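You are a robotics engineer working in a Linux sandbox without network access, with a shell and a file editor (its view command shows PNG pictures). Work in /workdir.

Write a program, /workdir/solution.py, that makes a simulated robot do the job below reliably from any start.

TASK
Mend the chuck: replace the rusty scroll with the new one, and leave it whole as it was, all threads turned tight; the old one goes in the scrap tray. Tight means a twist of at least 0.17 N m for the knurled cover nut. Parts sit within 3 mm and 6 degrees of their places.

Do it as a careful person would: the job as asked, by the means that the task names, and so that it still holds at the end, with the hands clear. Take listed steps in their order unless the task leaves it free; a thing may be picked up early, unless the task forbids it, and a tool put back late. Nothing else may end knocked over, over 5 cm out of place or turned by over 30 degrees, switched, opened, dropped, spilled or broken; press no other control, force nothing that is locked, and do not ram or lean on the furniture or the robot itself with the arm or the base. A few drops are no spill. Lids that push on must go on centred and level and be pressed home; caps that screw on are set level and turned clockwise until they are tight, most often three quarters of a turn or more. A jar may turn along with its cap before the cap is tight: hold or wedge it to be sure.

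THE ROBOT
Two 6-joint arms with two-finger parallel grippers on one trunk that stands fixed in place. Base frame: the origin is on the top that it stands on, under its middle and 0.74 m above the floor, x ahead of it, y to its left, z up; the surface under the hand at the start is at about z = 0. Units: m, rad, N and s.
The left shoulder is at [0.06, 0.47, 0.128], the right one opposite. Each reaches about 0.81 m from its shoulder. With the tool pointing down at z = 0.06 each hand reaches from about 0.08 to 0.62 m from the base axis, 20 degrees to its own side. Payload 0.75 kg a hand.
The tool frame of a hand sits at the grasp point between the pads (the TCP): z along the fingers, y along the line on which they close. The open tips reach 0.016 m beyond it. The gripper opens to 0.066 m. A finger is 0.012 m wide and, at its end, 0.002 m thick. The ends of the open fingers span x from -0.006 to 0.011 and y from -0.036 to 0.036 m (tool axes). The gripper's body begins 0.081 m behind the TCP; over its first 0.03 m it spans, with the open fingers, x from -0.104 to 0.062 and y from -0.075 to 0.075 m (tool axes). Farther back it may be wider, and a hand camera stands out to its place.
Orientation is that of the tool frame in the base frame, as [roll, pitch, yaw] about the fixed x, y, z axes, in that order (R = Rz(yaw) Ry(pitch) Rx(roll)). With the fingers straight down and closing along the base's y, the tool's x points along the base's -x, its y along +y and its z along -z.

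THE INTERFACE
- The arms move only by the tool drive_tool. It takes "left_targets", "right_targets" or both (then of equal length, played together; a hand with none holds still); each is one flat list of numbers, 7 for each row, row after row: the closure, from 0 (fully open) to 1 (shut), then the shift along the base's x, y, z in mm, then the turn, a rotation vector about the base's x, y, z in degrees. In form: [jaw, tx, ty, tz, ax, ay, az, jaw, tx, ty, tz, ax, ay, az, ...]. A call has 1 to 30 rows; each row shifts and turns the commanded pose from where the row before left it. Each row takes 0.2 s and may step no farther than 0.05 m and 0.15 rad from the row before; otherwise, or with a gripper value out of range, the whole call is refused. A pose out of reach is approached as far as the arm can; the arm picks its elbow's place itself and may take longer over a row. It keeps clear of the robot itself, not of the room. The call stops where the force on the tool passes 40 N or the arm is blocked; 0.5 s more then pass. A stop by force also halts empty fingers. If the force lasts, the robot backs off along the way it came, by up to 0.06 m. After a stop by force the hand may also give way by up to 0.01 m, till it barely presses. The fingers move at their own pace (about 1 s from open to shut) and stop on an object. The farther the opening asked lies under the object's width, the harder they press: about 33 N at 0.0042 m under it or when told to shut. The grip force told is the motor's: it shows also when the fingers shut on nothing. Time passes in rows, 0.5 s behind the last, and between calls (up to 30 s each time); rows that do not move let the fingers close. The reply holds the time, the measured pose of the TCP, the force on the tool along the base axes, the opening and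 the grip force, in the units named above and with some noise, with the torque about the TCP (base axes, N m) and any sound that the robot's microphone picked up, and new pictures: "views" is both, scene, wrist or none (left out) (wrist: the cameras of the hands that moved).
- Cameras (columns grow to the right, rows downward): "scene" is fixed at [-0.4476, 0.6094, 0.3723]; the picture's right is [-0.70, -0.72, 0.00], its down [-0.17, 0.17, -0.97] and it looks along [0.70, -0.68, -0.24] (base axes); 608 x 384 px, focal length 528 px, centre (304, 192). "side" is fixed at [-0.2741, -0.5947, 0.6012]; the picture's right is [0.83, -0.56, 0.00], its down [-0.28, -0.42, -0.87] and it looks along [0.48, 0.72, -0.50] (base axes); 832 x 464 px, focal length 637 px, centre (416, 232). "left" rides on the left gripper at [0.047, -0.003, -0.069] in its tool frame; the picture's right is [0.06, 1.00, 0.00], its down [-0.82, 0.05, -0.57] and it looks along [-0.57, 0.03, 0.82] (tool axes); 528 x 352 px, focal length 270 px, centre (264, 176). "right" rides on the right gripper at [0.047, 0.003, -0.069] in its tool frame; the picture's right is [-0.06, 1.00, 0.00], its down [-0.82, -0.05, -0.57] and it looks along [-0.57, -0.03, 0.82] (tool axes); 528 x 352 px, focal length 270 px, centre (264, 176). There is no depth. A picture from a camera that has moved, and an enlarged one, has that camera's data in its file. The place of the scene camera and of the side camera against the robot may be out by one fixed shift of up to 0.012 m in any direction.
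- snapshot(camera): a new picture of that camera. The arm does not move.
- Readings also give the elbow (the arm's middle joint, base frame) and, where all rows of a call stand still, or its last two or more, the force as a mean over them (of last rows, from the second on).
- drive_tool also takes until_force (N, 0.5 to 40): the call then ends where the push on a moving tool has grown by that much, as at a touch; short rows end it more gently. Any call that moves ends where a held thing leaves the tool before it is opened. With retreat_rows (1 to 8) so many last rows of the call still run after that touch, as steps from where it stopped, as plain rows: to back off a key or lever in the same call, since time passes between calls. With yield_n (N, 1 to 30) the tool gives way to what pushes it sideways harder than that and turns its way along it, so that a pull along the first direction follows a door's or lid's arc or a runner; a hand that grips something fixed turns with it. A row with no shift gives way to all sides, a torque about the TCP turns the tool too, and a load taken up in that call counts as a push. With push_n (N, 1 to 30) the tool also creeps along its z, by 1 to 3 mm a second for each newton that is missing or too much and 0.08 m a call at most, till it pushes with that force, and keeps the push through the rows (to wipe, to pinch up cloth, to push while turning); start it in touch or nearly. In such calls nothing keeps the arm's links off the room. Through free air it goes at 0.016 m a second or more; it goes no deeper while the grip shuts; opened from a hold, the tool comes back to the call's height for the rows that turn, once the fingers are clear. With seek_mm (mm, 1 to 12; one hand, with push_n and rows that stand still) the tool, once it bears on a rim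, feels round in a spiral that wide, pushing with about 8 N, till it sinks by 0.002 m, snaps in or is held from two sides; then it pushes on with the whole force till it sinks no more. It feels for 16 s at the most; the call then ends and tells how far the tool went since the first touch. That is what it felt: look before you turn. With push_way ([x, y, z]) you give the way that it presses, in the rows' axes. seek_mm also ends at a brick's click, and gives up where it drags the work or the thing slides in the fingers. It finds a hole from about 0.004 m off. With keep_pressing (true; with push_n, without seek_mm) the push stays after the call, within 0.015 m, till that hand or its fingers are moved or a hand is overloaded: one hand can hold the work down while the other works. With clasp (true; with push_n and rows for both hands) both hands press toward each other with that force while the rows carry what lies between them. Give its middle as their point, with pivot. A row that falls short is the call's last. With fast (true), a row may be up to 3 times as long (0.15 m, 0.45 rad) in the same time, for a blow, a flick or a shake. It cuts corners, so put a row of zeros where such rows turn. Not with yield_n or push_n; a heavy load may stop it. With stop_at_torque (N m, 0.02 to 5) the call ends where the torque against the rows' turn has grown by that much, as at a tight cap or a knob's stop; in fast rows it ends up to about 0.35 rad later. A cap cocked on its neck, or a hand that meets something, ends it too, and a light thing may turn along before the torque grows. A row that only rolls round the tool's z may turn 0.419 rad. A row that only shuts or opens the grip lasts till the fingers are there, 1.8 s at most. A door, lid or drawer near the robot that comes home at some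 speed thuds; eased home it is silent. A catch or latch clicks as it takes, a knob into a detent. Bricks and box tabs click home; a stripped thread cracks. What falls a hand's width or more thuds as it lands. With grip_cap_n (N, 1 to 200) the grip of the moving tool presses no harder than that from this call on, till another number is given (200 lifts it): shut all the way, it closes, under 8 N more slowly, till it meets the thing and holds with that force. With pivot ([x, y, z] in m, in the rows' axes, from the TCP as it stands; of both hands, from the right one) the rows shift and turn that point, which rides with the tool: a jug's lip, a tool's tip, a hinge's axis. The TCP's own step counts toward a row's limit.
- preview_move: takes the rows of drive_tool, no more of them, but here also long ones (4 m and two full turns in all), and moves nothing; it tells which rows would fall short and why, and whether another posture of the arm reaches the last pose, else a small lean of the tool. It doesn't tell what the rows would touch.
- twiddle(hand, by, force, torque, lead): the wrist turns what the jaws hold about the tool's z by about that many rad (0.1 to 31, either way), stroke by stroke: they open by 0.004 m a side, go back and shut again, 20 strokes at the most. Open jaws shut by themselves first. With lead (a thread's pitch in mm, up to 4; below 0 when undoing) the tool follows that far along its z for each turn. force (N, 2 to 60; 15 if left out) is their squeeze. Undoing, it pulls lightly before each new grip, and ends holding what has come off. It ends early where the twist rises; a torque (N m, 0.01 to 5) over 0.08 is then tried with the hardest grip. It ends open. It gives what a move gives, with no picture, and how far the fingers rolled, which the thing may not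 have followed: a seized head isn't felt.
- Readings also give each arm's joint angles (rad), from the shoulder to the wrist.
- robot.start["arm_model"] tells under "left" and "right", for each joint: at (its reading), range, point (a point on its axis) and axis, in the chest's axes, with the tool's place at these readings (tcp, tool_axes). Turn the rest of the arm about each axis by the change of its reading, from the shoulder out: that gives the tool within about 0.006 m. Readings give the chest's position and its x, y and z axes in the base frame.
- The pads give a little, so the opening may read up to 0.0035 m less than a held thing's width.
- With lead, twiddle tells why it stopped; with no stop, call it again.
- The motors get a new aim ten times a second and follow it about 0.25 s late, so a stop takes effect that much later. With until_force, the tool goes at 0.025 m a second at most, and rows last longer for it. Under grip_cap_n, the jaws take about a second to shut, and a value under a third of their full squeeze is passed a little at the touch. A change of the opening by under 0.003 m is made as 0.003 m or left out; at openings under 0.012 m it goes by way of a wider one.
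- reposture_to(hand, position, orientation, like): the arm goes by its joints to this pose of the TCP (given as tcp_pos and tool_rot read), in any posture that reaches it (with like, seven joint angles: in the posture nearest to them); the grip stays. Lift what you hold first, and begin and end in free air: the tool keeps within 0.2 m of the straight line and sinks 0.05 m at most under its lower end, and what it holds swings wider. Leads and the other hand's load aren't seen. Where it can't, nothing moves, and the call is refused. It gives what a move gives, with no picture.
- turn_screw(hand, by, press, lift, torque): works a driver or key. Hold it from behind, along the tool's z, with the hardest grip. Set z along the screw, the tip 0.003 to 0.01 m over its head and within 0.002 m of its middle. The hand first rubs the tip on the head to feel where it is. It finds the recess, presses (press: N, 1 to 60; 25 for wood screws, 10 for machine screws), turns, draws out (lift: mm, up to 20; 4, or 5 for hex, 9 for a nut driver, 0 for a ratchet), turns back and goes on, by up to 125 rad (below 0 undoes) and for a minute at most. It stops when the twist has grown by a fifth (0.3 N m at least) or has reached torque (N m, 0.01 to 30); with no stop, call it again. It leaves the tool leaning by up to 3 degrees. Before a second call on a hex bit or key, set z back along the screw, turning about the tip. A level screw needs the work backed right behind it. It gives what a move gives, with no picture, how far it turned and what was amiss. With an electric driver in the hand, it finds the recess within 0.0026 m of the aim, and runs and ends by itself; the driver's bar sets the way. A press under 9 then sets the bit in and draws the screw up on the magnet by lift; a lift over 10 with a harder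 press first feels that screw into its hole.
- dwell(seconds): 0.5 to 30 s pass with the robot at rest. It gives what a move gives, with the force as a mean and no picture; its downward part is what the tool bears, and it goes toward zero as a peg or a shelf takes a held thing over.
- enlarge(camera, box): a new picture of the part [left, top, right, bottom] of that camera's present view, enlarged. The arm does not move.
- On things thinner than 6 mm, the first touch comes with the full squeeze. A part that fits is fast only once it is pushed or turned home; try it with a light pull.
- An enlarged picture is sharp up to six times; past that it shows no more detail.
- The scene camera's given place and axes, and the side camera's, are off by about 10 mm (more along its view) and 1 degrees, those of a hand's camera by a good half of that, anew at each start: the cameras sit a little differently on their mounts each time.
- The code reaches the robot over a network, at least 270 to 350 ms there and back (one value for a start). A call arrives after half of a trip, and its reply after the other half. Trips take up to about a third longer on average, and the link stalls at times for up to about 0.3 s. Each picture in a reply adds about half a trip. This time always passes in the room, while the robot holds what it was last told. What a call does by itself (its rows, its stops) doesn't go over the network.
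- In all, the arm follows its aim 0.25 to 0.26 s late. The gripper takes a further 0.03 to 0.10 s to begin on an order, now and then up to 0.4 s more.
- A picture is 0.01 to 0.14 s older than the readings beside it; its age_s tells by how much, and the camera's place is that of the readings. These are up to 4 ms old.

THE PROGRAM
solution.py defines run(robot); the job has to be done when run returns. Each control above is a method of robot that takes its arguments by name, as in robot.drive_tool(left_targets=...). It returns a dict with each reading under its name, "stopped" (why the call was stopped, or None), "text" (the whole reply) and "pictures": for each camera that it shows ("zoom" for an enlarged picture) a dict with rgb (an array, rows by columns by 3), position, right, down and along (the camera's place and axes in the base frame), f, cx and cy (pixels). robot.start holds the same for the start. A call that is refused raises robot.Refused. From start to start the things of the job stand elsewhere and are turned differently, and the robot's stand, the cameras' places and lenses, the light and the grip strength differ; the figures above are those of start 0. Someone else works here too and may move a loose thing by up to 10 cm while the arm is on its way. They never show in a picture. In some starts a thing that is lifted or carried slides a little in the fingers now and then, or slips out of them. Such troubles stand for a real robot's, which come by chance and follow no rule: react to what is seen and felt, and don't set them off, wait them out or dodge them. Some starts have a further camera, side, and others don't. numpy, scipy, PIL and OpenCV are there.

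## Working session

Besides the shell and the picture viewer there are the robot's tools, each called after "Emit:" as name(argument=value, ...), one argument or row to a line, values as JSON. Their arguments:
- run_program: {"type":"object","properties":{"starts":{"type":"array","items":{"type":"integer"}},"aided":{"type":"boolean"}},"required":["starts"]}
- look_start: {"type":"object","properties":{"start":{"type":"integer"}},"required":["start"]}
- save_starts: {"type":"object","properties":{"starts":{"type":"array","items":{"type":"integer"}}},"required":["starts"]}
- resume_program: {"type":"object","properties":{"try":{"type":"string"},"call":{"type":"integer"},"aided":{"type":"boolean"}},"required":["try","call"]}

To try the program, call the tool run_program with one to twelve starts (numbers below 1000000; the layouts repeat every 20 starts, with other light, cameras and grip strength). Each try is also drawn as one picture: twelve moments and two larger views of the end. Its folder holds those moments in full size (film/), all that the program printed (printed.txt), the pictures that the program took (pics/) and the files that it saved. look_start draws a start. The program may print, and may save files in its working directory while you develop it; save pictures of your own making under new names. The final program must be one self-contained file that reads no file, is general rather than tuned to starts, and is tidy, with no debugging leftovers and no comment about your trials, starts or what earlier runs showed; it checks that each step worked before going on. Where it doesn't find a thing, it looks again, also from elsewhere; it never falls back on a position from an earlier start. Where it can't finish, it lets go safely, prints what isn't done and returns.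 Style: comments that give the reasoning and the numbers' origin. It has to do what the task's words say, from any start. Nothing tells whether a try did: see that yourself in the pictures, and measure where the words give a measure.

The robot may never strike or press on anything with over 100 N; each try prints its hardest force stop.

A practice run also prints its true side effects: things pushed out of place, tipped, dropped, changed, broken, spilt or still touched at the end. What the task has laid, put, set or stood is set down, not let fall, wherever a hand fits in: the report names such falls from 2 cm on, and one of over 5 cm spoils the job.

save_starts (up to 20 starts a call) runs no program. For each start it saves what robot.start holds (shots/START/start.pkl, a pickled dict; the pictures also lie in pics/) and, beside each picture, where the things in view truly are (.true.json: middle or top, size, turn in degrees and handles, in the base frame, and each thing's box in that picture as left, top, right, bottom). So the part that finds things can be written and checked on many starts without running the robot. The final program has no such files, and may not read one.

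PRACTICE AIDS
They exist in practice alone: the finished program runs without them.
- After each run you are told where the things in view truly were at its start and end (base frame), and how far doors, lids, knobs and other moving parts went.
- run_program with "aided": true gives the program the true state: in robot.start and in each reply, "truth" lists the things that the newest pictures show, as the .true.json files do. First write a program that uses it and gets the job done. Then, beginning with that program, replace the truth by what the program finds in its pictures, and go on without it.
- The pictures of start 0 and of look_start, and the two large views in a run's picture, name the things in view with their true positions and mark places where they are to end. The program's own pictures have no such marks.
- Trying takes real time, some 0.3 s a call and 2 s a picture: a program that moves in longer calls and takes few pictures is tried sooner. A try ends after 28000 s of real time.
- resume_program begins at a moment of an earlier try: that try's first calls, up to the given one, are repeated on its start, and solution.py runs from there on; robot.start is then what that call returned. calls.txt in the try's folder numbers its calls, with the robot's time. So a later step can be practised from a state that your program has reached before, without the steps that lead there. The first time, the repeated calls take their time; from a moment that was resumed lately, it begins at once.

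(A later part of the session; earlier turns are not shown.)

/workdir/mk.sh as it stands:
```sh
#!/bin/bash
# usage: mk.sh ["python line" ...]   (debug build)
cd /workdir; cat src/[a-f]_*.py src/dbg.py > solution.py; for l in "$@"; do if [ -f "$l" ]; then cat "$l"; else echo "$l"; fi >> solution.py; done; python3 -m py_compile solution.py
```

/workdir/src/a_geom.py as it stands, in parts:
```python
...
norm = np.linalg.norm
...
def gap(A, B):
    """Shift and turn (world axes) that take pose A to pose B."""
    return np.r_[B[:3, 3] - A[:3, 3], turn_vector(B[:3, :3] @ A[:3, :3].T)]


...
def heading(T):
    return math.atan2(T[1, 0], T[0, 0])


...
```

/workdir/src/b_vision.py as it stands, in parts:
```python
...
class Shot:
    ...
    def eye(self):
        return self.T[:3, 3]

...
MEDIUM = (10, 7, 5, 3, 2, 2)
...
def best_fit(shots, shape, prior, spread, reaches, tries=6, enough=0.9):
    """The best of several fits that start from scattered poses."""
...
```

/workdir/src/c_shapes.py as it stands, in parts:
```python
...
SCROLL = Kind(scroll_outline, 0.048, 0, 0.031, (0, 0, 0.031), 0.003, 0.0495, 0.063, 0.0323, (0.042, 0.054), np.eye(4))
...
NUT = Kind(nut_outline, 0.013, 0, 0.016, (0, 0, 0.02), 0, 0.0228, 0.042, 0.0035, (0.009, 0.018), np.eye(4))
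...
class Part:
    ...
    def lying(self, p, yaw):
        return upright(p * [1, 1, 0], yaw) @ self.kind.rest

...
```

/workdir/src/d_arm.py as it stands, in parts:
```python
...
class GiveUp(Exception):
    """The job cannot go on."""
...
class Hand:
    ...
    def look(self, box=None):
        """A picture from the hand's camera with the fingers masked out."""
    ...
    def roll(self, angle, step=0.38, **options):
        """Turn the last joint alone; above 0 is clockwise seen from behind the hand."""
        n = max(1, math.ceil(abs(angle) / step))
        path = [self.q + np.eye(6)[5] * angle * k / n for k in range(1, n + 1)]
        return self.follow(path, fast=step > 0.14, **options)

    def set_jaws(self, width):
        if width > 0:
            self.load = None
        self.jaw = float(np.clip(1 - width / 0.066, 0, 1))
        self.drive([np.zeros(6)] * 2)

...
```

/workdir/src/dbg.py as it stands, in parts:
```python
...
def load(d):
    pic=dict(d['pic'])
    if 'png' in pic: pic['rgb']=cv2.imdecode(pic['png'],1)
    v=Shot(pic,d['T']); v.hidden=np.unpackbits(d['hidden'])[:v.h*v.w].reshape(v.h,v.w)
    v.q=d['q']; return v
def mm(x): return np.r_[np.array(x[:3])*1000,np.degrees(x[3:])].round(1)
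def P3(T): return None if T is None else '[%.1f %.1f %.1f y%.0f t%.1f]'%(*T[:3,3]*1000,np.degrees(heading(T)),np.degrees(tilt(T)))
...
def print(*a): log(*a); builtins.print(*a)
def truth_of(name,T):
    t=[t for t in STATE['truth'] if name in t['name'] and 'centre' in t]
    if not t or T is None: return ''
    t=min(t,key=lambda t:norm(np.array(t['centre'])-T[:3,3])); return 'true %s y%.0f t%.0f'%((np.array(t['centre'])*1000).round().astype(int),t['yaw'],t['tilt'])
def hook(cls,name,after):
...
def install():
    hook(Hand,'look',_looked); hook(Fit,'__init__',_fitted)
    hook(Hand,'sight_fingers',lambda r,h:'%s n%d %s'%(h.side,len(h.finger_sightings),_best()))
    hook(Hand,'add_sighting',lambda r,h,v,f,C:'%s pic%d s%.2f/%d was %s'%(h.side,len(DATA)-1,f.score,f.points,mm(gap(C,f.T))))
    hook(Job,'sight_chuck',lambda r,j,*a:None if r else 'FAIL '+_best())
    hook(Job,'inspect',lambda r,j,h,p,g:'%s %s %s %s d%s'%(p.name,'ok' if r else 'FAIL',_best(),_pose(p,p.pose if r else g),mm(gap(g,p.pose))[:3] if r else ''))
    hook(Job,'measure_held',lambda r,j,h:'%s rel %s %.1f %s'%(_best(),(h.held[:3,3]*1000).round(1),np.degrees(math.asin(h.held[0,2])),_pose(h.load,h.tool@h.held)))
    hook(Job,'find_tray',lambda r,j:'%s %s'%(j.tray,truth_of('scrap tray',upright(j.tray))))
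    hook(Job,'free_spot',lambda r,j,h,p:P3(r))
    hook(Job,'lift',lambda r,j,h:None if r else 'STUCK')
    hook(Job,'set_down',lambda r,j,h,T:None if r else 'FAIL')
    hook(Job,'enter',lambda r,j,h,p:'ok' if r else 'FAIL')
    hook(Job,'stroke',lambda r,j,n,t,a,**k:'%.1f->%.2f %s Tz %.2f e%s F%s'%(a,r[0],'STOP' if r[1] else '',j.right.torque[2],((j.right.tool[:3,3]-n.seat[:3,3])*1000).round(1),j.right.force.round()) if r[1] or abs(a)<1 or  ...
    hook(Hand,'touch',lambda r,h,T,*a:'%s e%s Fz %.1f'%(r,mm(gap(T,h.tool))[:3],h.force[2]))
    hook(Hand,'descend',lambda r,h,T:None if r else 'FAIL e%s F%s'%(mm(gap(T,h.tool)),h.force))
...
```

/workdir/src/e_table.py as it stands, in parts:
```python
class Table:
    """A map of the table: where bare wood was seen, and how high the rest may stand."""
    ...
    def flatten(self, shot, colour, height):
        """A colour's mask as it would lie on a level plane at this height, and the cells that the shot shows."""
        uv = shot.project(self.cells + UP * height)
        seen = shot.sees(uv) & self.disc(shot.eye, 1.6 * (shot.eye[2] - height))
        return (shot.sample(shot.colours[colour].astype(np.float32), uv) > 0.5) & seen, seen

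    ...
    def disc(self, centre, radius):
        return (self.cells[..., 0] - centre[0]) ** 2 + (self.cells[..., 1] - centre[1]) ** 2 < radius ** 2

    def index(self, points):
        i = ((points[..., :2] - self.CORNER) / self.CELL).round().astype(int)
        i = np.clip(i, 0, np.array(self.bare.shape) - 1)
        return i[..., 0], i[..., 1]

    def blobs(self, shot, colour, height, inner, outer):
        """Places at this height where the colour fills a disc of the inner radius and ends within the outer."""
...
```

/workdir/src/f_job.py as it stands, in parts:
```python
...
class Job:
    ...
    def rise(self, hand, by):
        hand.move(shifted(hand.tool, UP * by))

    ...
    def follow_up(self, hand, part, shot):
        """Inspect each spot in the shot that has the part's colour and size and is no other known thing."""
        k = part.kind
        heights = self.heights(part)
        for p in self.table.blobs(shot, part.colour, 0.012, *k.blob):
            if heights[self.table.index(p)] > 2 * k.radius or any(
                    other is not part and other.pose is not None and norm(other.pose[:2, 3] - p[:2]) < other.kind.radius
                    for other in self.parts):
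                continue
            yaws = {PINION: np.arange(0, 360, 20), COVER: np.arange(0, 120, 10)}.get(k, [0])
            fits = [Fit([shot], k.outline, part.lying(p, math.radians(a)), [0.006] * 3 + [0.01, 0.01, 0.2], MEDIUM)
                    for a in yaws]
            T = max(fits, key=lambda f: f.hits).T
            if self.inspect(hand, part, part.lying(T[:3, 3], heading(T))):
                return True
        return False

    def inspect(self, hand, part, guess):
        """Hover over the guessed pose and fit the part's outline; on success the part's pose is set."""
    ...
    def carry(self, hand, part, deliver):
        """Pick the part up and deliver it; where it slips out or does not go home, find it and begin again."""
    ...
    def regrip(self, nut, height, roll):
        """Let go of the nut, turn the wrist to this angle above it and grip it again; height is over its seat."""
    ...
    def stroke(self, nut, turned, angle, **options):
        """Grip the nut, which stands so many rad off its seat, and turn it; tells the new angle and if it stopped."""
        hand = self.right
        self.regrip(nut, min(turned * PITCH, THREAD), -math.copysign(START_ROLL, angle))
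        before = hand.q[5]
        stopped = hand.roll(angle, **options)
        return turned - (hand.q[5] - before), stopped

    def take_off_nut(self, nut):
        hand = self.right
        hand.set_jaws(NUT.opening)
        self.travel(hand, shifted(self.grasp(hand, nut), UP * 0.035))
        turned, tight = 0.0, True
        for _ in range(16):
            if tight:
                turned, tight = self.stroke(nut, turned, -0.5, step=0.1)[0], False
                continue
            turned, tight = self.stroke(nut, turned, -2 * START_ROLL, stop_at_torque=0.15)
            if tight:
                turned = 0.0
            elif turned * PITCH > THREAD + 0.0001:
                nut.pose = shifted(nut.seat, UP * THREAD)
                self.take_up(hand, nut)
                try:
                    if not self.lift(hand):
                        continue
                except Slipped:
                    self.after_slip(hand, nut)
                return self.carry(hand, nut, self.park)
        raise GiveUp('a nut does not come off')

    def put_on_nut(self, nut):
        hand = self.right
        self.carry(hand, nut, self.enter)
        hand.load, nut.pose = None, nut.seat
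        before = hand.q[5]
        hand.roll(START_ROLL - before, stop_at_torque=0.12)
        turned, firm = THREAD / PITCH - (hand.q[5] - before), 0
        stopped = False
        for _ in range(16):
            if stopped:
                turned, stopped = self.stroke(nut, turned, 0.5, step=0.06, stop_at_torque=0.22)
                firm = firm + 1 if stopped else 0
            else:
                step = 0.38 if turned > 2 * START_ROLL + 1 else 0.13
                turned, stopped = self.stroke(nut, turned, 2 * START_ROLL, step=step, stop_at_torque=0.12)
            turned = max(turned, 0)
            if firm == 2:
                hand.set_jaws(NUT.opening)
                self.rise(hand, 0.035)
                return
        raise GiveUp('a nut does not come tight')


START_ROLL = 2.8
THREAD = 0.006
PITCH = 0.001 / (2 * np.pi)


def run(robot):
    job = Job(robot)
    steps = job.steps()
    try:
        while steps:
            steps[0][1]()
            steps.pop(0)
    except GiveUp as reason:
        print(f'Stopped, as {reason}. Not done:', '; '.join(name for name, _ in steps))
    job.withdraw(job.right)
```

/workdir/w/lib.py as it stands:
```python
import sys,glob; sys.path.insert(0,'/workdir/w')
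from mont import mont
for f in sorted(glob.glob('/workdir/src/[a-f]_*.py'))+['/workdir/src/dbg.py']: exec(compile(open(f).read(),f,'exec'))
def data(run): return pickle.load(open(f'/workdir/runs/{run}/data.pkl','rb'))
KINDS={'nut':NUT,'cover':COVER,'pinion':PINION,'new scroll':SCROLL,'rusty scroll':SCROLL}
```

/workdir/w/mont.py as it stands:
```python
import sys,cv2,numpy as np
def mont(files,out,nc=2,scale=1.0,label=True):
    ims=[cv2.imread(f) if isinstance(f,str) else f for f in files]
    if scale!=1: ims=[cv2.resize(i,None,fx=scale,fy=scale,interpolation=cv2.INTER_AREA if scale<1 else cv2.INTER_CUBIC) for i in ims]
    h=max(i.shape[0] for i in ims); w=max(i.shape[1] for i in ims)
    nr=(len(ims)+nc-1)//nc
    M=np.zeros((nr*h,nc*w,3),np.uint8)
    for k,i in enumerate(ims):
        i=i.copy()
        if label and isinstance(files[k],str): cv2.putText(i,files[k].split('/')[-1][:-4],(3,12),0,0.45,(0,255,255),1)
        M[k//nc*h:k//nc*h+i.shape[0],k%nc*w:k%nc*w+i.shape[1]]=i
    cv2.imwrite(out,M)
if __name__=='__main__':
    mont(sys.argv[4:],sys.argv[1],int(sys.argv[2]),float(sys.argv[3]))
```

```bash
cd /workdir && cat > w/cand.py <<'E'
exec(open('/workdir/w/lib.py').read())
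tb=Table()
for run in sys.argv[1:]:
    D,kw=data(run)
    true=[t for d in D for t in d['truth'] if t['name']=='new scroll'][0]['centre']
    print(run,true)
    part=Part('n',SCROLL,'steel',np.eye(4))
    for i,d in enumerate(D[:10]):
        v=load(d)
        wood,seen=tb.flatten(v,'wood',0)
        for p in tb.blobs(v,'steel',0.012,*SCROLL.blob):
            ringm=tb.disc(p,0.075)&~tb.disc(p,0.058)
            f=best_fit([v],scroll_outline,part.lying(p,0),np.array([0.006]*3+[0.01,0.01,0.001]),MEDIUM,tries=3)
            print('  pic',i,p[:2],'TRUE' if norm(p[:2]-true[:2])<0.03 else '    ','wood %.2f seen %.2f'%(wood[ringm].mean(),seen[ringm].mean()),'s%.2f/%d'%(f.score,f.points),P3(f.T))
E
python3 w/cand.py 027_start1 028_start4 028_start5 028_start12
```

```text
027_start1 [0.202, -0.231, 0.016]
  pic 0 [ 0.188 -0.22 ] TRUE wood 0.59 seen 0.59 s0.77/123 [189.6 -224.7 -3.6 y-0 t0.2]
  pic 0 [ 0.572 -0.048]      wood 0.00 seen 0.42 s0.33/123 [572.0 -52.5 -4.0 y0 t0.1]
  pic 0 [0.392 0.244]      wood 0.24 seen 0.45 s0.43/102 [393.8 241.2 -4.2 y0 t0.1]
  pic 0 [0.36  0.192]      wood 0.41 seen 0.61 s0.51/126 [362.1 192.0 0.0 y0 t0.0]
  pic 0 [ 0.168 -0.004]      wood 0.08 seen 1.00 s0.41/186 [159.6 2.8 1.8 y0 t0.1]
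  pic 0 [-0.116 -0.196]      wood 0.36 seen 0.59 s0.16/76 [-122.9 -199.0 4.2 y-0 t0.0]
  pic 1 [ 0.188 -0.228] TRUE wood 1.00 seen 1.00 s0.99/186 [188.0 -225.5 -3.2 y0 t0.2]
  pic 1 [ 0.596 -0.016]      wood 0.00 seen 0.41 s0.55/139 [589.3 -15.5 -5.4 y0 t0.1]
  pic 1 [ 0.292 -0.668]      wood 0.31 seen 0.35 s0.36/73 [296.4 -671.7 6.2 y0 t0.1]
  pic 1 [ 0.604 -0.128]      wood 0.15 seen 0.96 s0.44/171 [605.6 -126.3 -2.5 y0 t0.0]
  pic 1 [ 0.112 -0.492]      wood 0.41 seen 0.63 s0.18/133 [103.1 -490.3 -3.6 y0 t0.1]
  pic 2 [ 0.54  -0.136]      wood 0.17 seen 0.39 s0.17/88 [543.4 -135.9 2.9 y-0 t0.1]
  pic 2 [ 0.068 -0.656]      wood 0.39 seen 0.76 s0.22/154 [63.9 -654.0 1.1 y-0 t0.1]
  pic 2 [ 0.716 -0.444]      wood 0.00 seen 0.72 s0.28/145 [708.3 -442.8 -11.5 y-0 t0.1]
  pic 2 [ 0.716 -0.532]      wood 0.00 seen 0.91 s0.31/170 [710.0 -526.1 -12.4 y0 t0.0]
  pic 2 [ 0.1   -0.516]      wood 0.44 seen 1.00 s0.16/186 [93.0 -517.2 3.8 y-0 t0.0]
  pic 2 [ 0.6   -0.592]      wood 0.26 seen 1.00 s0.40/170 [593.4 -600.4 0.2 y0 t0.0]
  pic 2 [ 0.592 -0.648]      wood 0.16 seen 0.85 s0.34/170 [592.5 -656.8 4.9 y0 t0.2]
  pic 3 [-0.012 -0.016]      wood 0.65 seen 0.65 s0.51/169 [-3.5 -15.5 5.3 y0 t0.3]
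  pic 3 [ 0.192 -0.232] TRUE wood 0.99 seen 1.00 s0.98/186 [188.7 -226.6 -1.3 y-0 t0.5]
  pic 3 [ 0.556 -0.148]      wood 0.39 seen 0.52 s0.25/96 [556.9 -152.9 -4.2 y0 t0.1]
  pic 3 [0.368 0.068]      wood 0.42 seen 0.42 s0.29/89 [367.8 69.2 1.2 y0 t0.1]
  pic 4 [ 0.188 -0.224] TRUE wood 0.97 seen 0.97 s0.90/186 [188.3 -224.1 -2.0 y-0 t0.1]
  pic 4 [-0.16  -0.496]      wood 0.00 seen 0.80 s0.24/171 [-154.8 -498.5 -4.1 y0 t0.0]
  pic 4 [ 0.128 -0.476]      wood 0.50 seen 0.56 s0.21/70 [119.0 -471.1 -0.9 y-0 t0.0]
  pic 4 [-0.112 -0.484]      wood 0.00 seen 0.66 s0.17/158 [-111.6 -486.3 -1.5 y-0 t0.1]
  pic 4 [ 0.148 -0.008]      wood 0.11 seen 1.00 s0.25/186 [143.6 -10.5 -0.7 y-0 t0.0]
  pic 4 [-0.116 -0.368]      wood 0.40 seen 1.00 s0.13/174 [-121.4 -359.9 4.4 y0 t0.1]
  pic 5 [ 0.2   -0.224] TRUE wood 0.75 seen 0.79 s0.94/185 [200.0 -226.8 2.2 y0 t0.7]
  pic 5 [0.1   0.012]      wood 0.00 seen 0.53 s0.19/101 [96.6 11.6 0.6 y0 t0.0]
  pic 5 [ 0.416 -0.048]      wood 0.40 seen 1.00 s0.27/173 [412.1 -54.0 -3.8 y-0 t0.1]
  pic 5 [0.384 0.132]      wood 0.21 seen 0.67 s0.34/148 [385.6 135.2 -0.1 y0 t0.1]
  pic 5 [0.468 0.044]      wood 0.01 seen 1.00 s0.43/169 [479.4 47.8 -2.0 y-0 t0.3]
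  pic 6 [0.372 0.188]      wood 0.43 seen 0.59 s0.42/116 [374.0 188.4 -3.2 y-0 t0.1]
  pic 6 [ 0.424 -0.024]      wood 0.30 seen 0.53 s0.21/141 [422.8 -21.8 -5.9 y-0 t0.0]
  pic 6 [ 0.476 -0.02 ]      wood 0.00 seen 0.27 s0.21/56 [477.9 -20.4 0.7 y0 t0.0]
  pic 7 [0.028 0.004]      wood 0.19 seen 0.77 s0.31/173 [23.0 4.0 -1.6 y0 t0.2]
  pic 7 [-0.16  -0.012]      wood 0.00 seen 0.58 s0.17/105 [-157.2 -9.7 -4.9 y-0 t0.0]
  pic 7 [-0.104  0.216]      wood 0.45 seen 0.74 s0.15/169 [-113.0 204.9 1.5 y-0 t0.1]
  pic 7 [ 0.2   -0.056]      wood 0.13 seen 0.56 s0.25/115 [201.1 -59.6 -1.1 y0 t0.1]
  pic 7 [-0.108  0.096]      wood 0.31 seen 1.00 s0.12/170 [-110.0 101.7 5.3 y-0 t0.0]
  pic 8 [ 0.42  -0.044]      wood 0.38 seen 0.59 s0.34/87 [421.7 -48.3 -1.9 y-0 t0.1]
  pic 9 [0.384 0.116]      wood 0.22 seen 0.28 s0.26/65 [390.8 114.5 1.6 y0 t0.0]
  pic 9 [-0.004 -0.02 ]      wood 0.37 seen 0.42 s0.30/84 [-1.8 -14.8 0.5 y-0 t0.2]
  pic 9 [ 0.2  -0.04]      wood 0.14 seen 0.61 s0.14/158 [199.7 -36.6 -15.1 y-0 t0.2]
  pic 9 [0.212 0.148]      wood 0.21 seen 0.55 s0.35/108 [208.3 149.4 4.3 y-0 t0.2]
028_start4 [0.233, -0.188, 0.016]
  pic 0 [ 0.248 -0.2  ] TRUE wood 0.55 seen 0.71 s0.95/169 [248.9 -201.5 0.2 y0 t0.7]
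  pic 0 [ 0.56  -0.064]      wood 0.00 seen 0.28 s0.13/83 [562.0 -70.4 -2.6 y-0 t0.0]
  pic 0 [0.376 0.096]      wood 0.48 seen 0.52 s0.43/90 [376.6 93.6 0.3 y0 t0.0]
  pic 0 [-0.06  0.24]      wood 0.40 seen 0.40 s0.20/106 [-53.5 239.7 -5.0 y-0 t0.1]
  pic 0 [-0.096 -0.204]      wood 0.21 seen 0.49 s0.13/110 [-93.7 -201.3 0.8 y0 t0.1]
  pic 0 [ 0.416 -0.14 ]      wood 0.39 seen 0.98 s0.23/186 [420.7 -136.3 -0.7 y0 t0.1]
  pic 0 [ 0.208 -0.08 ]      wood 0.18 seen 1.00 s0.38/186 [204.1 -76.2 -0.3 y-0 t0.2]
  pic 1 [ 0.248 -0.204] TRUE wood 0.86 seen 1.00 s1.00/186 [249.1 -202.7 -3.5 y0 t0.3]
  pic 1 [ 0.408 -0.144]      wood 0.33 seen 0.83 s0.35/186 [405.1 -147.6 -0.7 y-0 t0.1]
  pic 1 [ 0.604 -0.028]      wood 0.00 seen 0.40 s0.37/156 [607.8 -41.6 -1.1 y0 t0.1]
  pic 1 [ 0.156 -0.492]      wood 0.52 seen 0.93 s0.19/186 [152.5 -493.1 -1.7 y-0 t0.0]
  pic 2 [ 0.42  -0.116]      wood 0.13 seen 0.47 s0.22/106 [417.7 -116.4 -3.7 y0 t0.0]
  pic 2 [ 0.564 -0.152]      wood 0.00 seen 0.25 s0.44/50 [565.2 -153.8 -1.4 y-0 t0.0]
  pic 2 [ 0.08  -0.728]      wood 0.19 seen 0.25 s0.32/34 [79.4 -735.6 8.9 y-0 t0.1]
  pic 2 [ 0.616 -0.668]      wood 0.28 seen 0.59 s0.35/170 [618.5 -669.7 2.3 y0 t0.1]
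  pic 2 [ 0.136 -0.516]      wood 0.39 seen 0.95 s0.18/186 [140.8 -519.2 -2.4 y0 t0.1]
  pic 2 [ 0.716 -0.48 ]      wood 0.00 seen 0.85 s0.31/170 [710.4 -479.9 -10.0 y-0 t0.1]
  pic 3 [ 0.248 -0.208] TRUE wood 0.88 seen 1.00 s0.94/186 [244.7 -202.0 -4.8 y0 t0.3]
  pic 3 [0.384 0.068]      wood 0.33 seen 0.46 s0.43/151 [377.6 72.3 4.0 y0 t0.1]
  pic 3 [ 0.024 -0.036]      wood 0.71 seen 0.99 s0.55/170 [27.6 -33.5 4.5 y0 t0.1]
  pic 3 [ 0.612 -0.148]      wood 0.11 seen 0.28 s0.31/72 [604.4 -140.1 -0.4 y0 t0.1]
  pic 3 [ 0.44  -0.268]      wood 0.54 seen 0.74 s0.37/123 [436.1 -265.1 -5.2 y-0 t0.1]
  pic 3 [ 0.18  -0.076]      wood 0.16 seen 1.00 s0.34/174 [178.3 -76.8 0.0 y-0 t0.0]
  pic 3 [ 0.544 -0.248]      wood 0.49 seen 0.87 s0.23/186 [548.5 -248.6 -1.5 y-0 t0.1]
  pic 3 [-0.08  -0.076]      wood 0.25 seen 0.35 s0.58/67 [-85.1 -86.5 -5.8 y-0 t0.0]
  pic 4 [ 0.24 -0.2 ] TRUE wood 0.44 seen 0.55 s0.87/100 [247.0 -200.5 -1.0 y-0 t0.1]
  pic 4 [ 0.136 -0.508]      wood 0.43 seen 0.55 s0.20/82 [127.8 -504.8 -0.8 y0 t0.1]
  pic 4 [ 0.184 -0.08 ]      wood 0.06 seen 0.79 s0.26/186 [184.3 -79.5 5.7 y0 t0.1]
  pic 4 [-0.092 -0.504]      wood 0.00 seen 0.52 s0.11/82 [-91.9 -511.7 4.7 y0 t0.0]
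  pic 4 [0.048 0.004]      wood 0.27 seen 0.58 s0.33/101 [45.7 1.2 2.2 y-0 t0.1]
  pic 5 [ 0.228 -0.18 ] TRUE wood 0.49 seen 0.77 s0.97/77 [237.0 -186.5 -0.3 y0 t0.3]
  pic 5 [ 0.516 -0.144]      wood 0.00 seen 0.63 s0.21/169 [518.4 -150.3 2.2 y0 t0.0]
  pic 5 [ 0.46  -0.052]      wood 0.01 seen 1.00 s0.37/171 [465.7 -53.2 -1.5 y0 t0.2]
  pic 5 [ 0.12 -0.02]      wood 0.05 seen 0.55 s0.15/116 [121.5 -17.3 3.9 y0 t0.1]
  pic 5 [0.38  0.044]      wood 0.27 seen 0.76 s0.36/175 [381.9 42.9 -0.8 y0 t0.1]
  pic 5 [ 0.404 -0.14 ]      wood 0.39 seen 1.00 s0.32/174 [400.0 -139.5 -6.1 y0 t0.2]
  pic 6 [ 0.408 -0.14 ]      wood 0.30 seen 0.59 s0.33/103 [401.1 -143.5 -2.1 y0 t0.1]
  pic 6 [0.372 0.096]      wood 0.45 seen 0.64 s0.41/138 [374.7 97.2 -6.2 y-0 t0.2]
  pic 6 [0.424 0.144]      wood 0.28 seen 0.52 s0.30/143 [423.4 146.1 1.0 y0 t0.1]
  pic 7 [-0.1    0.128]      wood 0.35 seen 0.77 s0.34/170 [-102.1 122.7 -0.2 y-0 t0.0]
  pic 7 [ 0.028 -0.008]      wood 0.41 seen 1.00 s0.32/186 [22.0 -3.8 -8.0 y0 t0.1]
  pic 7 [-0.104 -0.032]      wood 0.12 seen 0.65 s0.27/161 [-100.9 -25.3 -3.9 y0 t0.1]
  pic 7 [ 0.208 -0.108]      wood 0.12 seen 0.54 s0.26/115 [204.4 -111.4 -3.4 y-0 t0.1]
  pic 8 [ 0.396 -0.132]      wood 0.27 seen 0.45 s0.27/94 [387.2 -134.8 -2.8 y-0 t0.1]
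  pic 8 [ 0.224 -0.12 ]      wood 0.32 seen 0.71 s0.29/173 [224.6 -116.3 2.1 y0 t0.2]
  pic 9 [0.38  0.048]      wood 0.19 seen 0.28 s0.27/74 [387.3 45.7 -1.8 y-0 t0.1]
  pic 9 [ 0.212 -0.1  ]      wood 0.12 seen 0.54 s0.18/114 [216.2 -98.0 0.4 y0 t0.0]
028_start5 [0.256, -0.43, 0.016]
  pic 0 [0.368 0.076]      wood 0.47 seen 0.52 s0.53/75 [376.2 67.3 -4.8 y0 t0.0]
  pic 0 [ 0.556 -0.068]      wood 0.00 seen 0.28 s0.20/49 [559.5 -66.4 4.7 y-0 t0.0]
  pic 0 [-0.116 -0.172]      wood 0.43 seen 0.65 s0.13/102 [-114.9 -168.0 1.0 y0 t0.0]
  pic 0 [0.008 0.028]      wood 0.42 seen 0.54 s0.42/89 [-0.1 27.9 2.1 y0 t0.0]
  pic 0 [-0.128 -0.08 ]      wood 0.27 seen 0.47 s0.09/100 [-127.4 -80.3 -1.0 y-0 t0.0]
  pic 0 [ 0.364 -0.172]      wood 0.41 seen 1.00 s0.25/186 [355.2 -174.0 -7.3 y0 t0.1]
  pic 1 [ 0.236 -0.42 ] TRUE wood 0.74 seen 0.74 s0.92/108 [241.0 -420.8 1.2 y0 t0.2]
  pic 1 [ 0.104 -0.488]      wood 0.37 seen 0.53 s0.16/108 [99.2 -485.6 -1.1 y-0 t0.0]
  pic 1 [0.548 0.012]      wood 0.00 seen 0.46 s0.32/127 [550.9 6.5 1.1 y-0 t0.0]
  pic 1 [ 0.368 -0.168]      wood 0.38 seen 1.00 s0.26/186 [362.3 -170.4 -2.7 y-0 t0.1]
  pic 2 [ 0.24 -0.42] TRUE wood 1.00 seen 1.00 s0.98/186 [242.6 -420.3 -2.7 y-0 t0.4]
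  pic 2 [ 0.512 -0.176]      wood 0.00 seen 0.30 s0.36/55 [517.3 -175.9 5.2 y-0 t0.1]
  pic 2 [ 0.716 -0.428]      wood 0.00 seen 0.71 s0.33/113 [717.1 -417.4 -4.0 y0 t0.1]
  pic 2 [ 0.716 -0.504]      wood 0.00 seen 0.92 s0.27/170 [708.1 -505.0 -12.1 y-0 t0.1]
  pic 2 [ 0.36  -0.152]      wood 0.11 seen 0.51 s0.27/98 [352.1 -151.1 -0.5 y0 t0.1]
  pic 2 [ 0.388 -0.312]      wood 0.59 seen 0.81 s0.25/122 [393.4 -306.6 1.5 y-0 t0.1]
  pic 2 [ 0.576 -0.696]      wood 0.30 seen 0.60 s0.38/170 [563.9 -702.0 -7.0 y0 t0.1]
  pic 2 [ 0.1   -0.508]      wood 0.45 seen 0.97 s0.15/186 [105.5 -505.7 -1.4 y0 t0.0]
  pic 3 [ 0.244 -0.416] TRUE wood 0.79 seen 0.79 s0.92/186 [243.8 -417.7 -1.8 y0 t0.2]
  pic 3 [ 0.004 -0.004]      wood 0.38 seen 0.61 s0.41/170 [0.0 -0.5 4.7 y0 t0.1]
  pic 3 [0.376 0.076]      wood 0.26 seen 0.44 s0.43/151 [375.2 75.8 1.1 y-0 t0.1]
  pic 3 [ 0.612 -0.152]      wood 0.11 seen 0.30 s0.21/68 [611.6 -150.1 1.4 y0 t0.0]
  pic 3 [ 0.376 -0.152]      wood 0.34 seen 0.56 s0.38/130 [368.1 -152.9 -0.3 y-0 t0.1]
  pic 3 [ 0.496 -0.284]      wood 0.51 seen 0.88 s0.20/186 [502.9 -281.1 2.0 y0 t0.0]
  pic 3 [ 0.396 -0.304]      wood 0.57 seen 0.89 s0.17/178 [398.1 -304.6 -2.9 y0 t0.0]
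  pic 3 [ 0.376 -0.036]      wood 0.32 seen 0.62 s0.40/132 [378.3 -33.0 1.8 y0 t0.1]
  pic 4 [ 0.24  -0.416] TRUE wood 0.65 seen 0.65 s0.83/161 [240.6 -420.0 -1.4 y-0 t0.2]
  pic 4 [-0.16 -0.48]      wood 0.00 seen 1.00 s0.20/171 [-160.0 -476.2 -0.4 y-0 t0.0]
  pic 4 [ 0.16  -0.108]      wood 0.09 seen 1.00 s0.27/186 [158.0 -106.0 -0.2 y0 t0.1]
  pic 5 [ 0.384 -0.196]      wood 0.32 seen 0.91 s0.24/175 [378.7 -195.7 -7.4 y0 t0.0]
  pic 5 [ 0.504 -0.2  ]      wood 0.00 seen 0.64 s0.22/170 [501.2 -189.1 -0.9 y0 t0.2]
  pic 5 [ 0.452 -0.112]      wood 0.00 seen 1.00 s0.44/170 [459.9 -109.6 -0.6 y-0 t0.3]
  pic 5 [ 0.112 -0.084]      wood 0.01 seen 0.52 s0.14/106 [113.4 -81.8 -0.5 y0 t0.1]
  pic 5 [0.464 0.088]      wood 0.00 seen 0.40 s0.30/138 [462.1 87.1 0.2 y-0 t0.1]
  pic 6 [0.384 0.048]      wood 0.44 seen 0.58 s0.43/113 [386.7 49.4 -5.2 y-0 t0.2]
  pic 6 [ 0.392 -0.2  ]      wood 0.30 seen 0.58 s0.27/94 [391.8 -202.3 2.7 y-0 t0.1]
  pic 6 [ 0.012 -0.02 ]      wood 0.48 seen 0.64 s0.27/133 [12.6 -13.4 -4.3 y0 t0.2]
  pic 7 [ 0.016 -0.008]      wood 0.43 seen 1.00 s0.49/176 [16.3 -8.1 8.1 y0 t0.1]
  pic 7 [ 0.204 -0.16 ]      wood 0.10 seen 0.53 s0.27/101 [204.5 -164.5 1.0 y0 t0.1]
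  pic 8 [ 0.384 -0.192]      wood 0.25 seen 0.45 s0.27/85 [380.9 -196.5 1.0 y-0 t0.0]
  pic 8 [ 0.44 -0.1 ]      wood 0.00 seen 0.24 s0.61/28 [443.9 -97.4 5.7 y-0 t0.1]
  pic 8 [ 0.208 -0.164]      wood 0.31 seen 0.74 s0.21/171 [206.4 -167.1 -0.9 y0 t0.1]
  pic 9 [ 0.38  -0.012]      wood 0.20 seen 0.29 s0.23/70 [382.6 -11.5 1.4 y-0 t0.1]
  pic 9 [ 0.032 -0.032]      wood 0.11 seen 0.57 s0.18/100 [29.2 -32.6 0.6 y0 t0.0]
  pic 9 [ 0.208 -0.152]      wood 0.11 seen 0.54 s0.13/106 [205.2 -155.0 -3.1 y0 t0.0]
028_start12 [0.16, -0.34, 0.016]
  pic 0 [-0.16 -0.1 ]      wood 0.57 seen 0.67 s0.13/109 [-157.5 -101.3 -3.1 y-0 t0.1]
  pic 0 [-0.16  -0.148]      wood 0.71 seen 0.85 s0.34/59 [-158.4 -147.2 -1.2 y0 t0.0]
  pic 0 [ 0.536 -0.084]      wood 0.00 seen 0.28 s0.22/97 [529.0 -82.5 -7.8 y-0 t0.1]
  pic 0 [0.456 0.18 ]      wood 0.31 seen 0.51 s0.27/92 [455.9 178.4 -1.6 y-0 t0.0]
  pic 1 [ 0.156 -0.328] TRUE wood 0.71 seen 0.79 s0.96/186 [157.5 -329.0 -1.1 y0 t0.5]
  pic 1 [ 0.572 -0.472]      wood 0.25 seen 0.84 s0.28/170 [574.1 -463.5 -3.7 y0 t0.1]
  pic 2 [ 0.56  -0.688]      wood 0.28 seen 0.71 s0.39/169 [566.0 -687.0 4.5 y-0 t0.0]
  pic 2 [ 0.168 -0.336] TRUE wood 0.42 seen 0.50 s0.88/67 [156.3 -329.3 1.4 y0 t0.1]
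  pic 2 [ 0.668 -0.576]      wood 0.00 seen 0.79 s0.37/169 [666.4 -574.0 -7.4 y0 t0.1]
  pic 2 [ 0.528 -0.152]      wood 0.00 seen 0.29 s0.42/81 [526.4 -156.5 -2.3 y-0 t0.0]
  pic 2 [ 0.564 -0.444]      wood 0.22 seen 0.78 s0.24/175 [559.4 -443.7 -4.9 y0 t0.0]
  pic 2 [ 0.12  -0.512]      wood 0.44 seen 0.97 s0.16/186 [118.1 -512.6 -0.0 y0 t0.0]
  pic 2 [ 0.716 -0.444]      wood 0.00 seen 0.62 s0.25/97 [710.5 -445.5 -6.9 y0 t0.0]
  pic 2 [ 0.444 -0.408]      wood 0.30 seen 0.79 s0.28/186 [451.4 -408.9 1.2 y-0 t0.1]
  pic 3 [ 0.164 -0.332] TRUE wood 0.70 seen 0.78 s0.93/112 [158.2 -332.3 2.6 y-0 t0.1]
  pic 3 [ 0.124 -0.068]      wood 0.28 seen 1.00 s0.40/173 [124.1 -70.8 -6.1 y0 t0.1]
  pic 3 [ 0.388 -0.348]      wood 0.54 seen 1.00 s0.28/186 [384.4 -344.6 -4.0 y0 t0.2]
  pic 3 [ 0.284 -0.348]      wood 0.54 seen 1.00 s0.25/186 [283.2 -344.9 -4.0 y0 t0.1]
  pic 3 [ 0.144 -0.452]      wood 0.37 seen 0.76 s0.22/186 [151.6 -449.1 -5.3 y-0 t0.0]
  pic 4 [ 0.164 -0.328] TRUE wood 0.91 seen 0.98 s0.99/186 [161.0 -328.9 -2.5 y0 t0.4]
  pic 4 [-0.16  -0.096]      wood 0.51 seen 0.64 s0.21/155 [-161.6 -87.7 4.1 y0 t0.1]
  pic 4 [ 0.144 -0.464]      wood 0.49 seen 0.54 s0.26/111 [151.7 -456.6 -5.1 y0 t0.0]
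  pic 4 [ 0.108 -0.108]      wood 0.08 seen 0.83 s0.37/137 [101.9 -106.6 1.0 y0 t0.1]
  pic 4 [-0.088 -0.488]      wood 0.00 seen 0.54 s0.16/86 [-84.5 -494.1 -0.1 y0 t0.0]
  pic 4 [-0.16 -0.16]      wood 0.71 seen 1.00 s0.19/172 [-162.6 -157.0 4.3 y-0 t0.1]
  pic 4 [-0.16  -0.392]      wood 0.43 seen 1.00 s0.30/172 [-156.8 -396.7 1.3 y0 t0.1]
  pic 5 [ 0.148 -0.332] TRUE wood 0.40 seen 0.42 s0.91/102 [150.9 -332.5 2.9 y-0 t0.2]
  pic 5 [ 0.408 -0.264]      wood 0.00 seen 0.63 s0.22/170 [406.0 -262.4 -5.2 y-0 t0.1]
  pic 5 [ 0.264 -0.244]      wood 0.15 seen 0.58 s0.35/112 [258.9 -243.3 -4.2 y0 t0.1]
  pic 5 [ 0.04  -0.088]      wood 0.00 seen 0.51 s0.22/102 [41.2 -85.7 -2.5 y0 t0.1]
  pic 5 [ 0.332 -0.16 ]      wood 0.01 seen 1.00 s0.35/172 [341.1 -160.2 -2.9 y0 t0.2]
  pic 5 [0.404 0.064]      wood 0.00 seen 0.42 s0.27/116 [404.4 66.8 0.7 y-0 t0.1]
  pic 5 [ 0.284 -0.048]      wood 0.19 seen 1.00 s0.39/179 [286.5 -44.5 0.5 y-0 t0.1]
  pic 6 [0.288 0.004]      wood 0.44 seen 0.60 s0.42/120 [289.7 4.4 -3.4 y0 t0.2]
  pic 6 [0.376 0.064]      wood 0.28 seen 0.45 s0.24/110 [369.2 67.3 -3.3 y0 t0.0]
  pic 6 [ 0.252 -0.224]      wood 0.19 seen 0.43 s0.21/95 [250.9 -221.3 -1.5 y0 t0.1]
  pic 6 [ 0.332 -0.152]      wood 0.00 seen 0.37 s0.41/94 [331.7 -147.4 6.1 y0 t0.1]
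  pic 6 [ 0.008 -0.04 ]      wood 0.33 seen 0.80 s0.29/133 [6.3 -41.4 1.3 y0 t0.1]
  pic 7 [-0.16  -0.076]      wood 0.67 seen 0.74 s0.19/151 [-162.8 -79.5 -2.3 y0 t0.0]
  pic 7 [-0.16   0.064]      wood 0.36 seen 1.00 s0.19/170 [-159.0 70.0 -2.2 y-0 t0.1]
  pic 7 [-0.024 -0.052]      wood 0.35 seen 1.00 s0.34/186 [-24.0 -48.4 -4.2 y0 t0.1]
  pic 8 [ 0.328 -0.144]      wood 0.00 seen 0.41 s0.46/85 [329.5 -144.3 4.8 y0 t0.1]
  pic 9 [ 0.288 -0.024]      wood 0.14 seen 0.31 s0.29/94 [279.4 -20.9 -3.0 y-0 t0.0]
  pic 9 [ 0.148 -0.148]      wood 0.12 seen 0.53 s0.20/106 [142.2 -150.5 1.9 y-0 t0.1]
```

```bash
cd /workdir && cat > w/ed.py <<'E'
def sub(f,a,b,n=1):
    f='/workdir/src/'+f
    s=open(f).read(); assert s.count(a)>=1,(f,a); open(f,'w').write(s.replace(a,b,n))
def between(f,a,b,new):
    """replace from the start of a up to (not including) b"""
    f='/workdir/src/'+f
    s=open(f).read(); i=s.index(a); j=s.index(b,i+1) if b else len(s); open(f,'w').write(s[:i]+new+s[j:])
E
python3 - <<'E'
exec(open('/workdir/w/ed.py').read())
sub('f_job.py','''            T = max(fits, key=lambda f: f.hits).T
            if self.inspect(hand, part, part.lying(T[:3, 3], heading(T))):
''','''            fit = max(fits, key=lambda f: f.hits)
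            if fit.score > 0.68 and fit.points > 50 and self.inspect(hand, part, part.lying(fit.T[:3, 3], heading(fit.T))):
''')
between('f_job.py','    def put_on_nut(','START_ROLL = 2.8','''    def put_on_nut(self, nut):
        hand = self.right
        for _ in range(3):
            self.carry(hand, nut, self.enter)
            hand.load, nut.pose = None, nut.seat
            drag = self.run_down(nut)
            if drag is not None:
                return self.tighten(nut, drag)
            self.take_off_nut(nut)
        raise GiveUp('a nut does not take its thread')

    def run_down(self, nut):
        """Turn the nut till it bears. Gives the wrist's own friction, or None if the nut did not stop at its seat."""
        hand = self.right
        before = hand.q[5]
        stopped = hand.roll(START_ROLL - before, stop_at_torque=0.12)
        turned, drags = THREAD / PITCH - (hand.q[5] - before), []
        for _ in range(11):
            step = 0.38 if turned > 2 * START_ROLL + 1 else 0.13
            turned, stopped = self.stroke(nut, turned, 2 * START_ROLL, step=step, stop_at_torque=0.12)
            if not stopped:
                drags.append(hand.torque[2])
            elif turned < np.pi:
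                return np.median(drags)
        return None

    def tighten(self, nut, drag):
        hand, twists = self.right, []
        for _ in range(4):
            self.regrip(nut, 0, 0)
            for _ in range(9):
                hand.roll(0.05)
                twists.append(hand.torque[2] - drag)
            twist = sorted(twists)[-2]
            if twist > 0.25:
                break
        hand.set_jaws(NUT.opening)
        self.rise(hand, 0.035)
        if twist < 0.17:
            raise GiveUp('a nut does not come tight')


''')
sub('f_job.py',"        turned, tight = 0.0, True\n","        turned, tight = 0.0, True\n")
sub('dbg.py',"    hook(Hand,'touch',lambda r,h,T,*a:'%s e%s Fz %.1f'%(r,mm(gap(T,h.tool))[:3],h.force[2]))",
"""    hook(Hand,'touch',lambda r,h,T,*a:'e%s Fz %.1f'%(mm(gap(T,h.tool))[:3],h.force[2]))
    hook(Job,'tighten',lambda r,j,n,drag:'drag %.2f Tz %s'%(drag,[c[2]['right_torque'][2] for c in CALLS[-11:-2]])+(' '+truth_of('nut',n.seat) if j.right.look() else ''))
    hook(Job,'release',lambda r,j,h:h.look() and None)""")
E
./mk.sh
```

```text
(no output)
```

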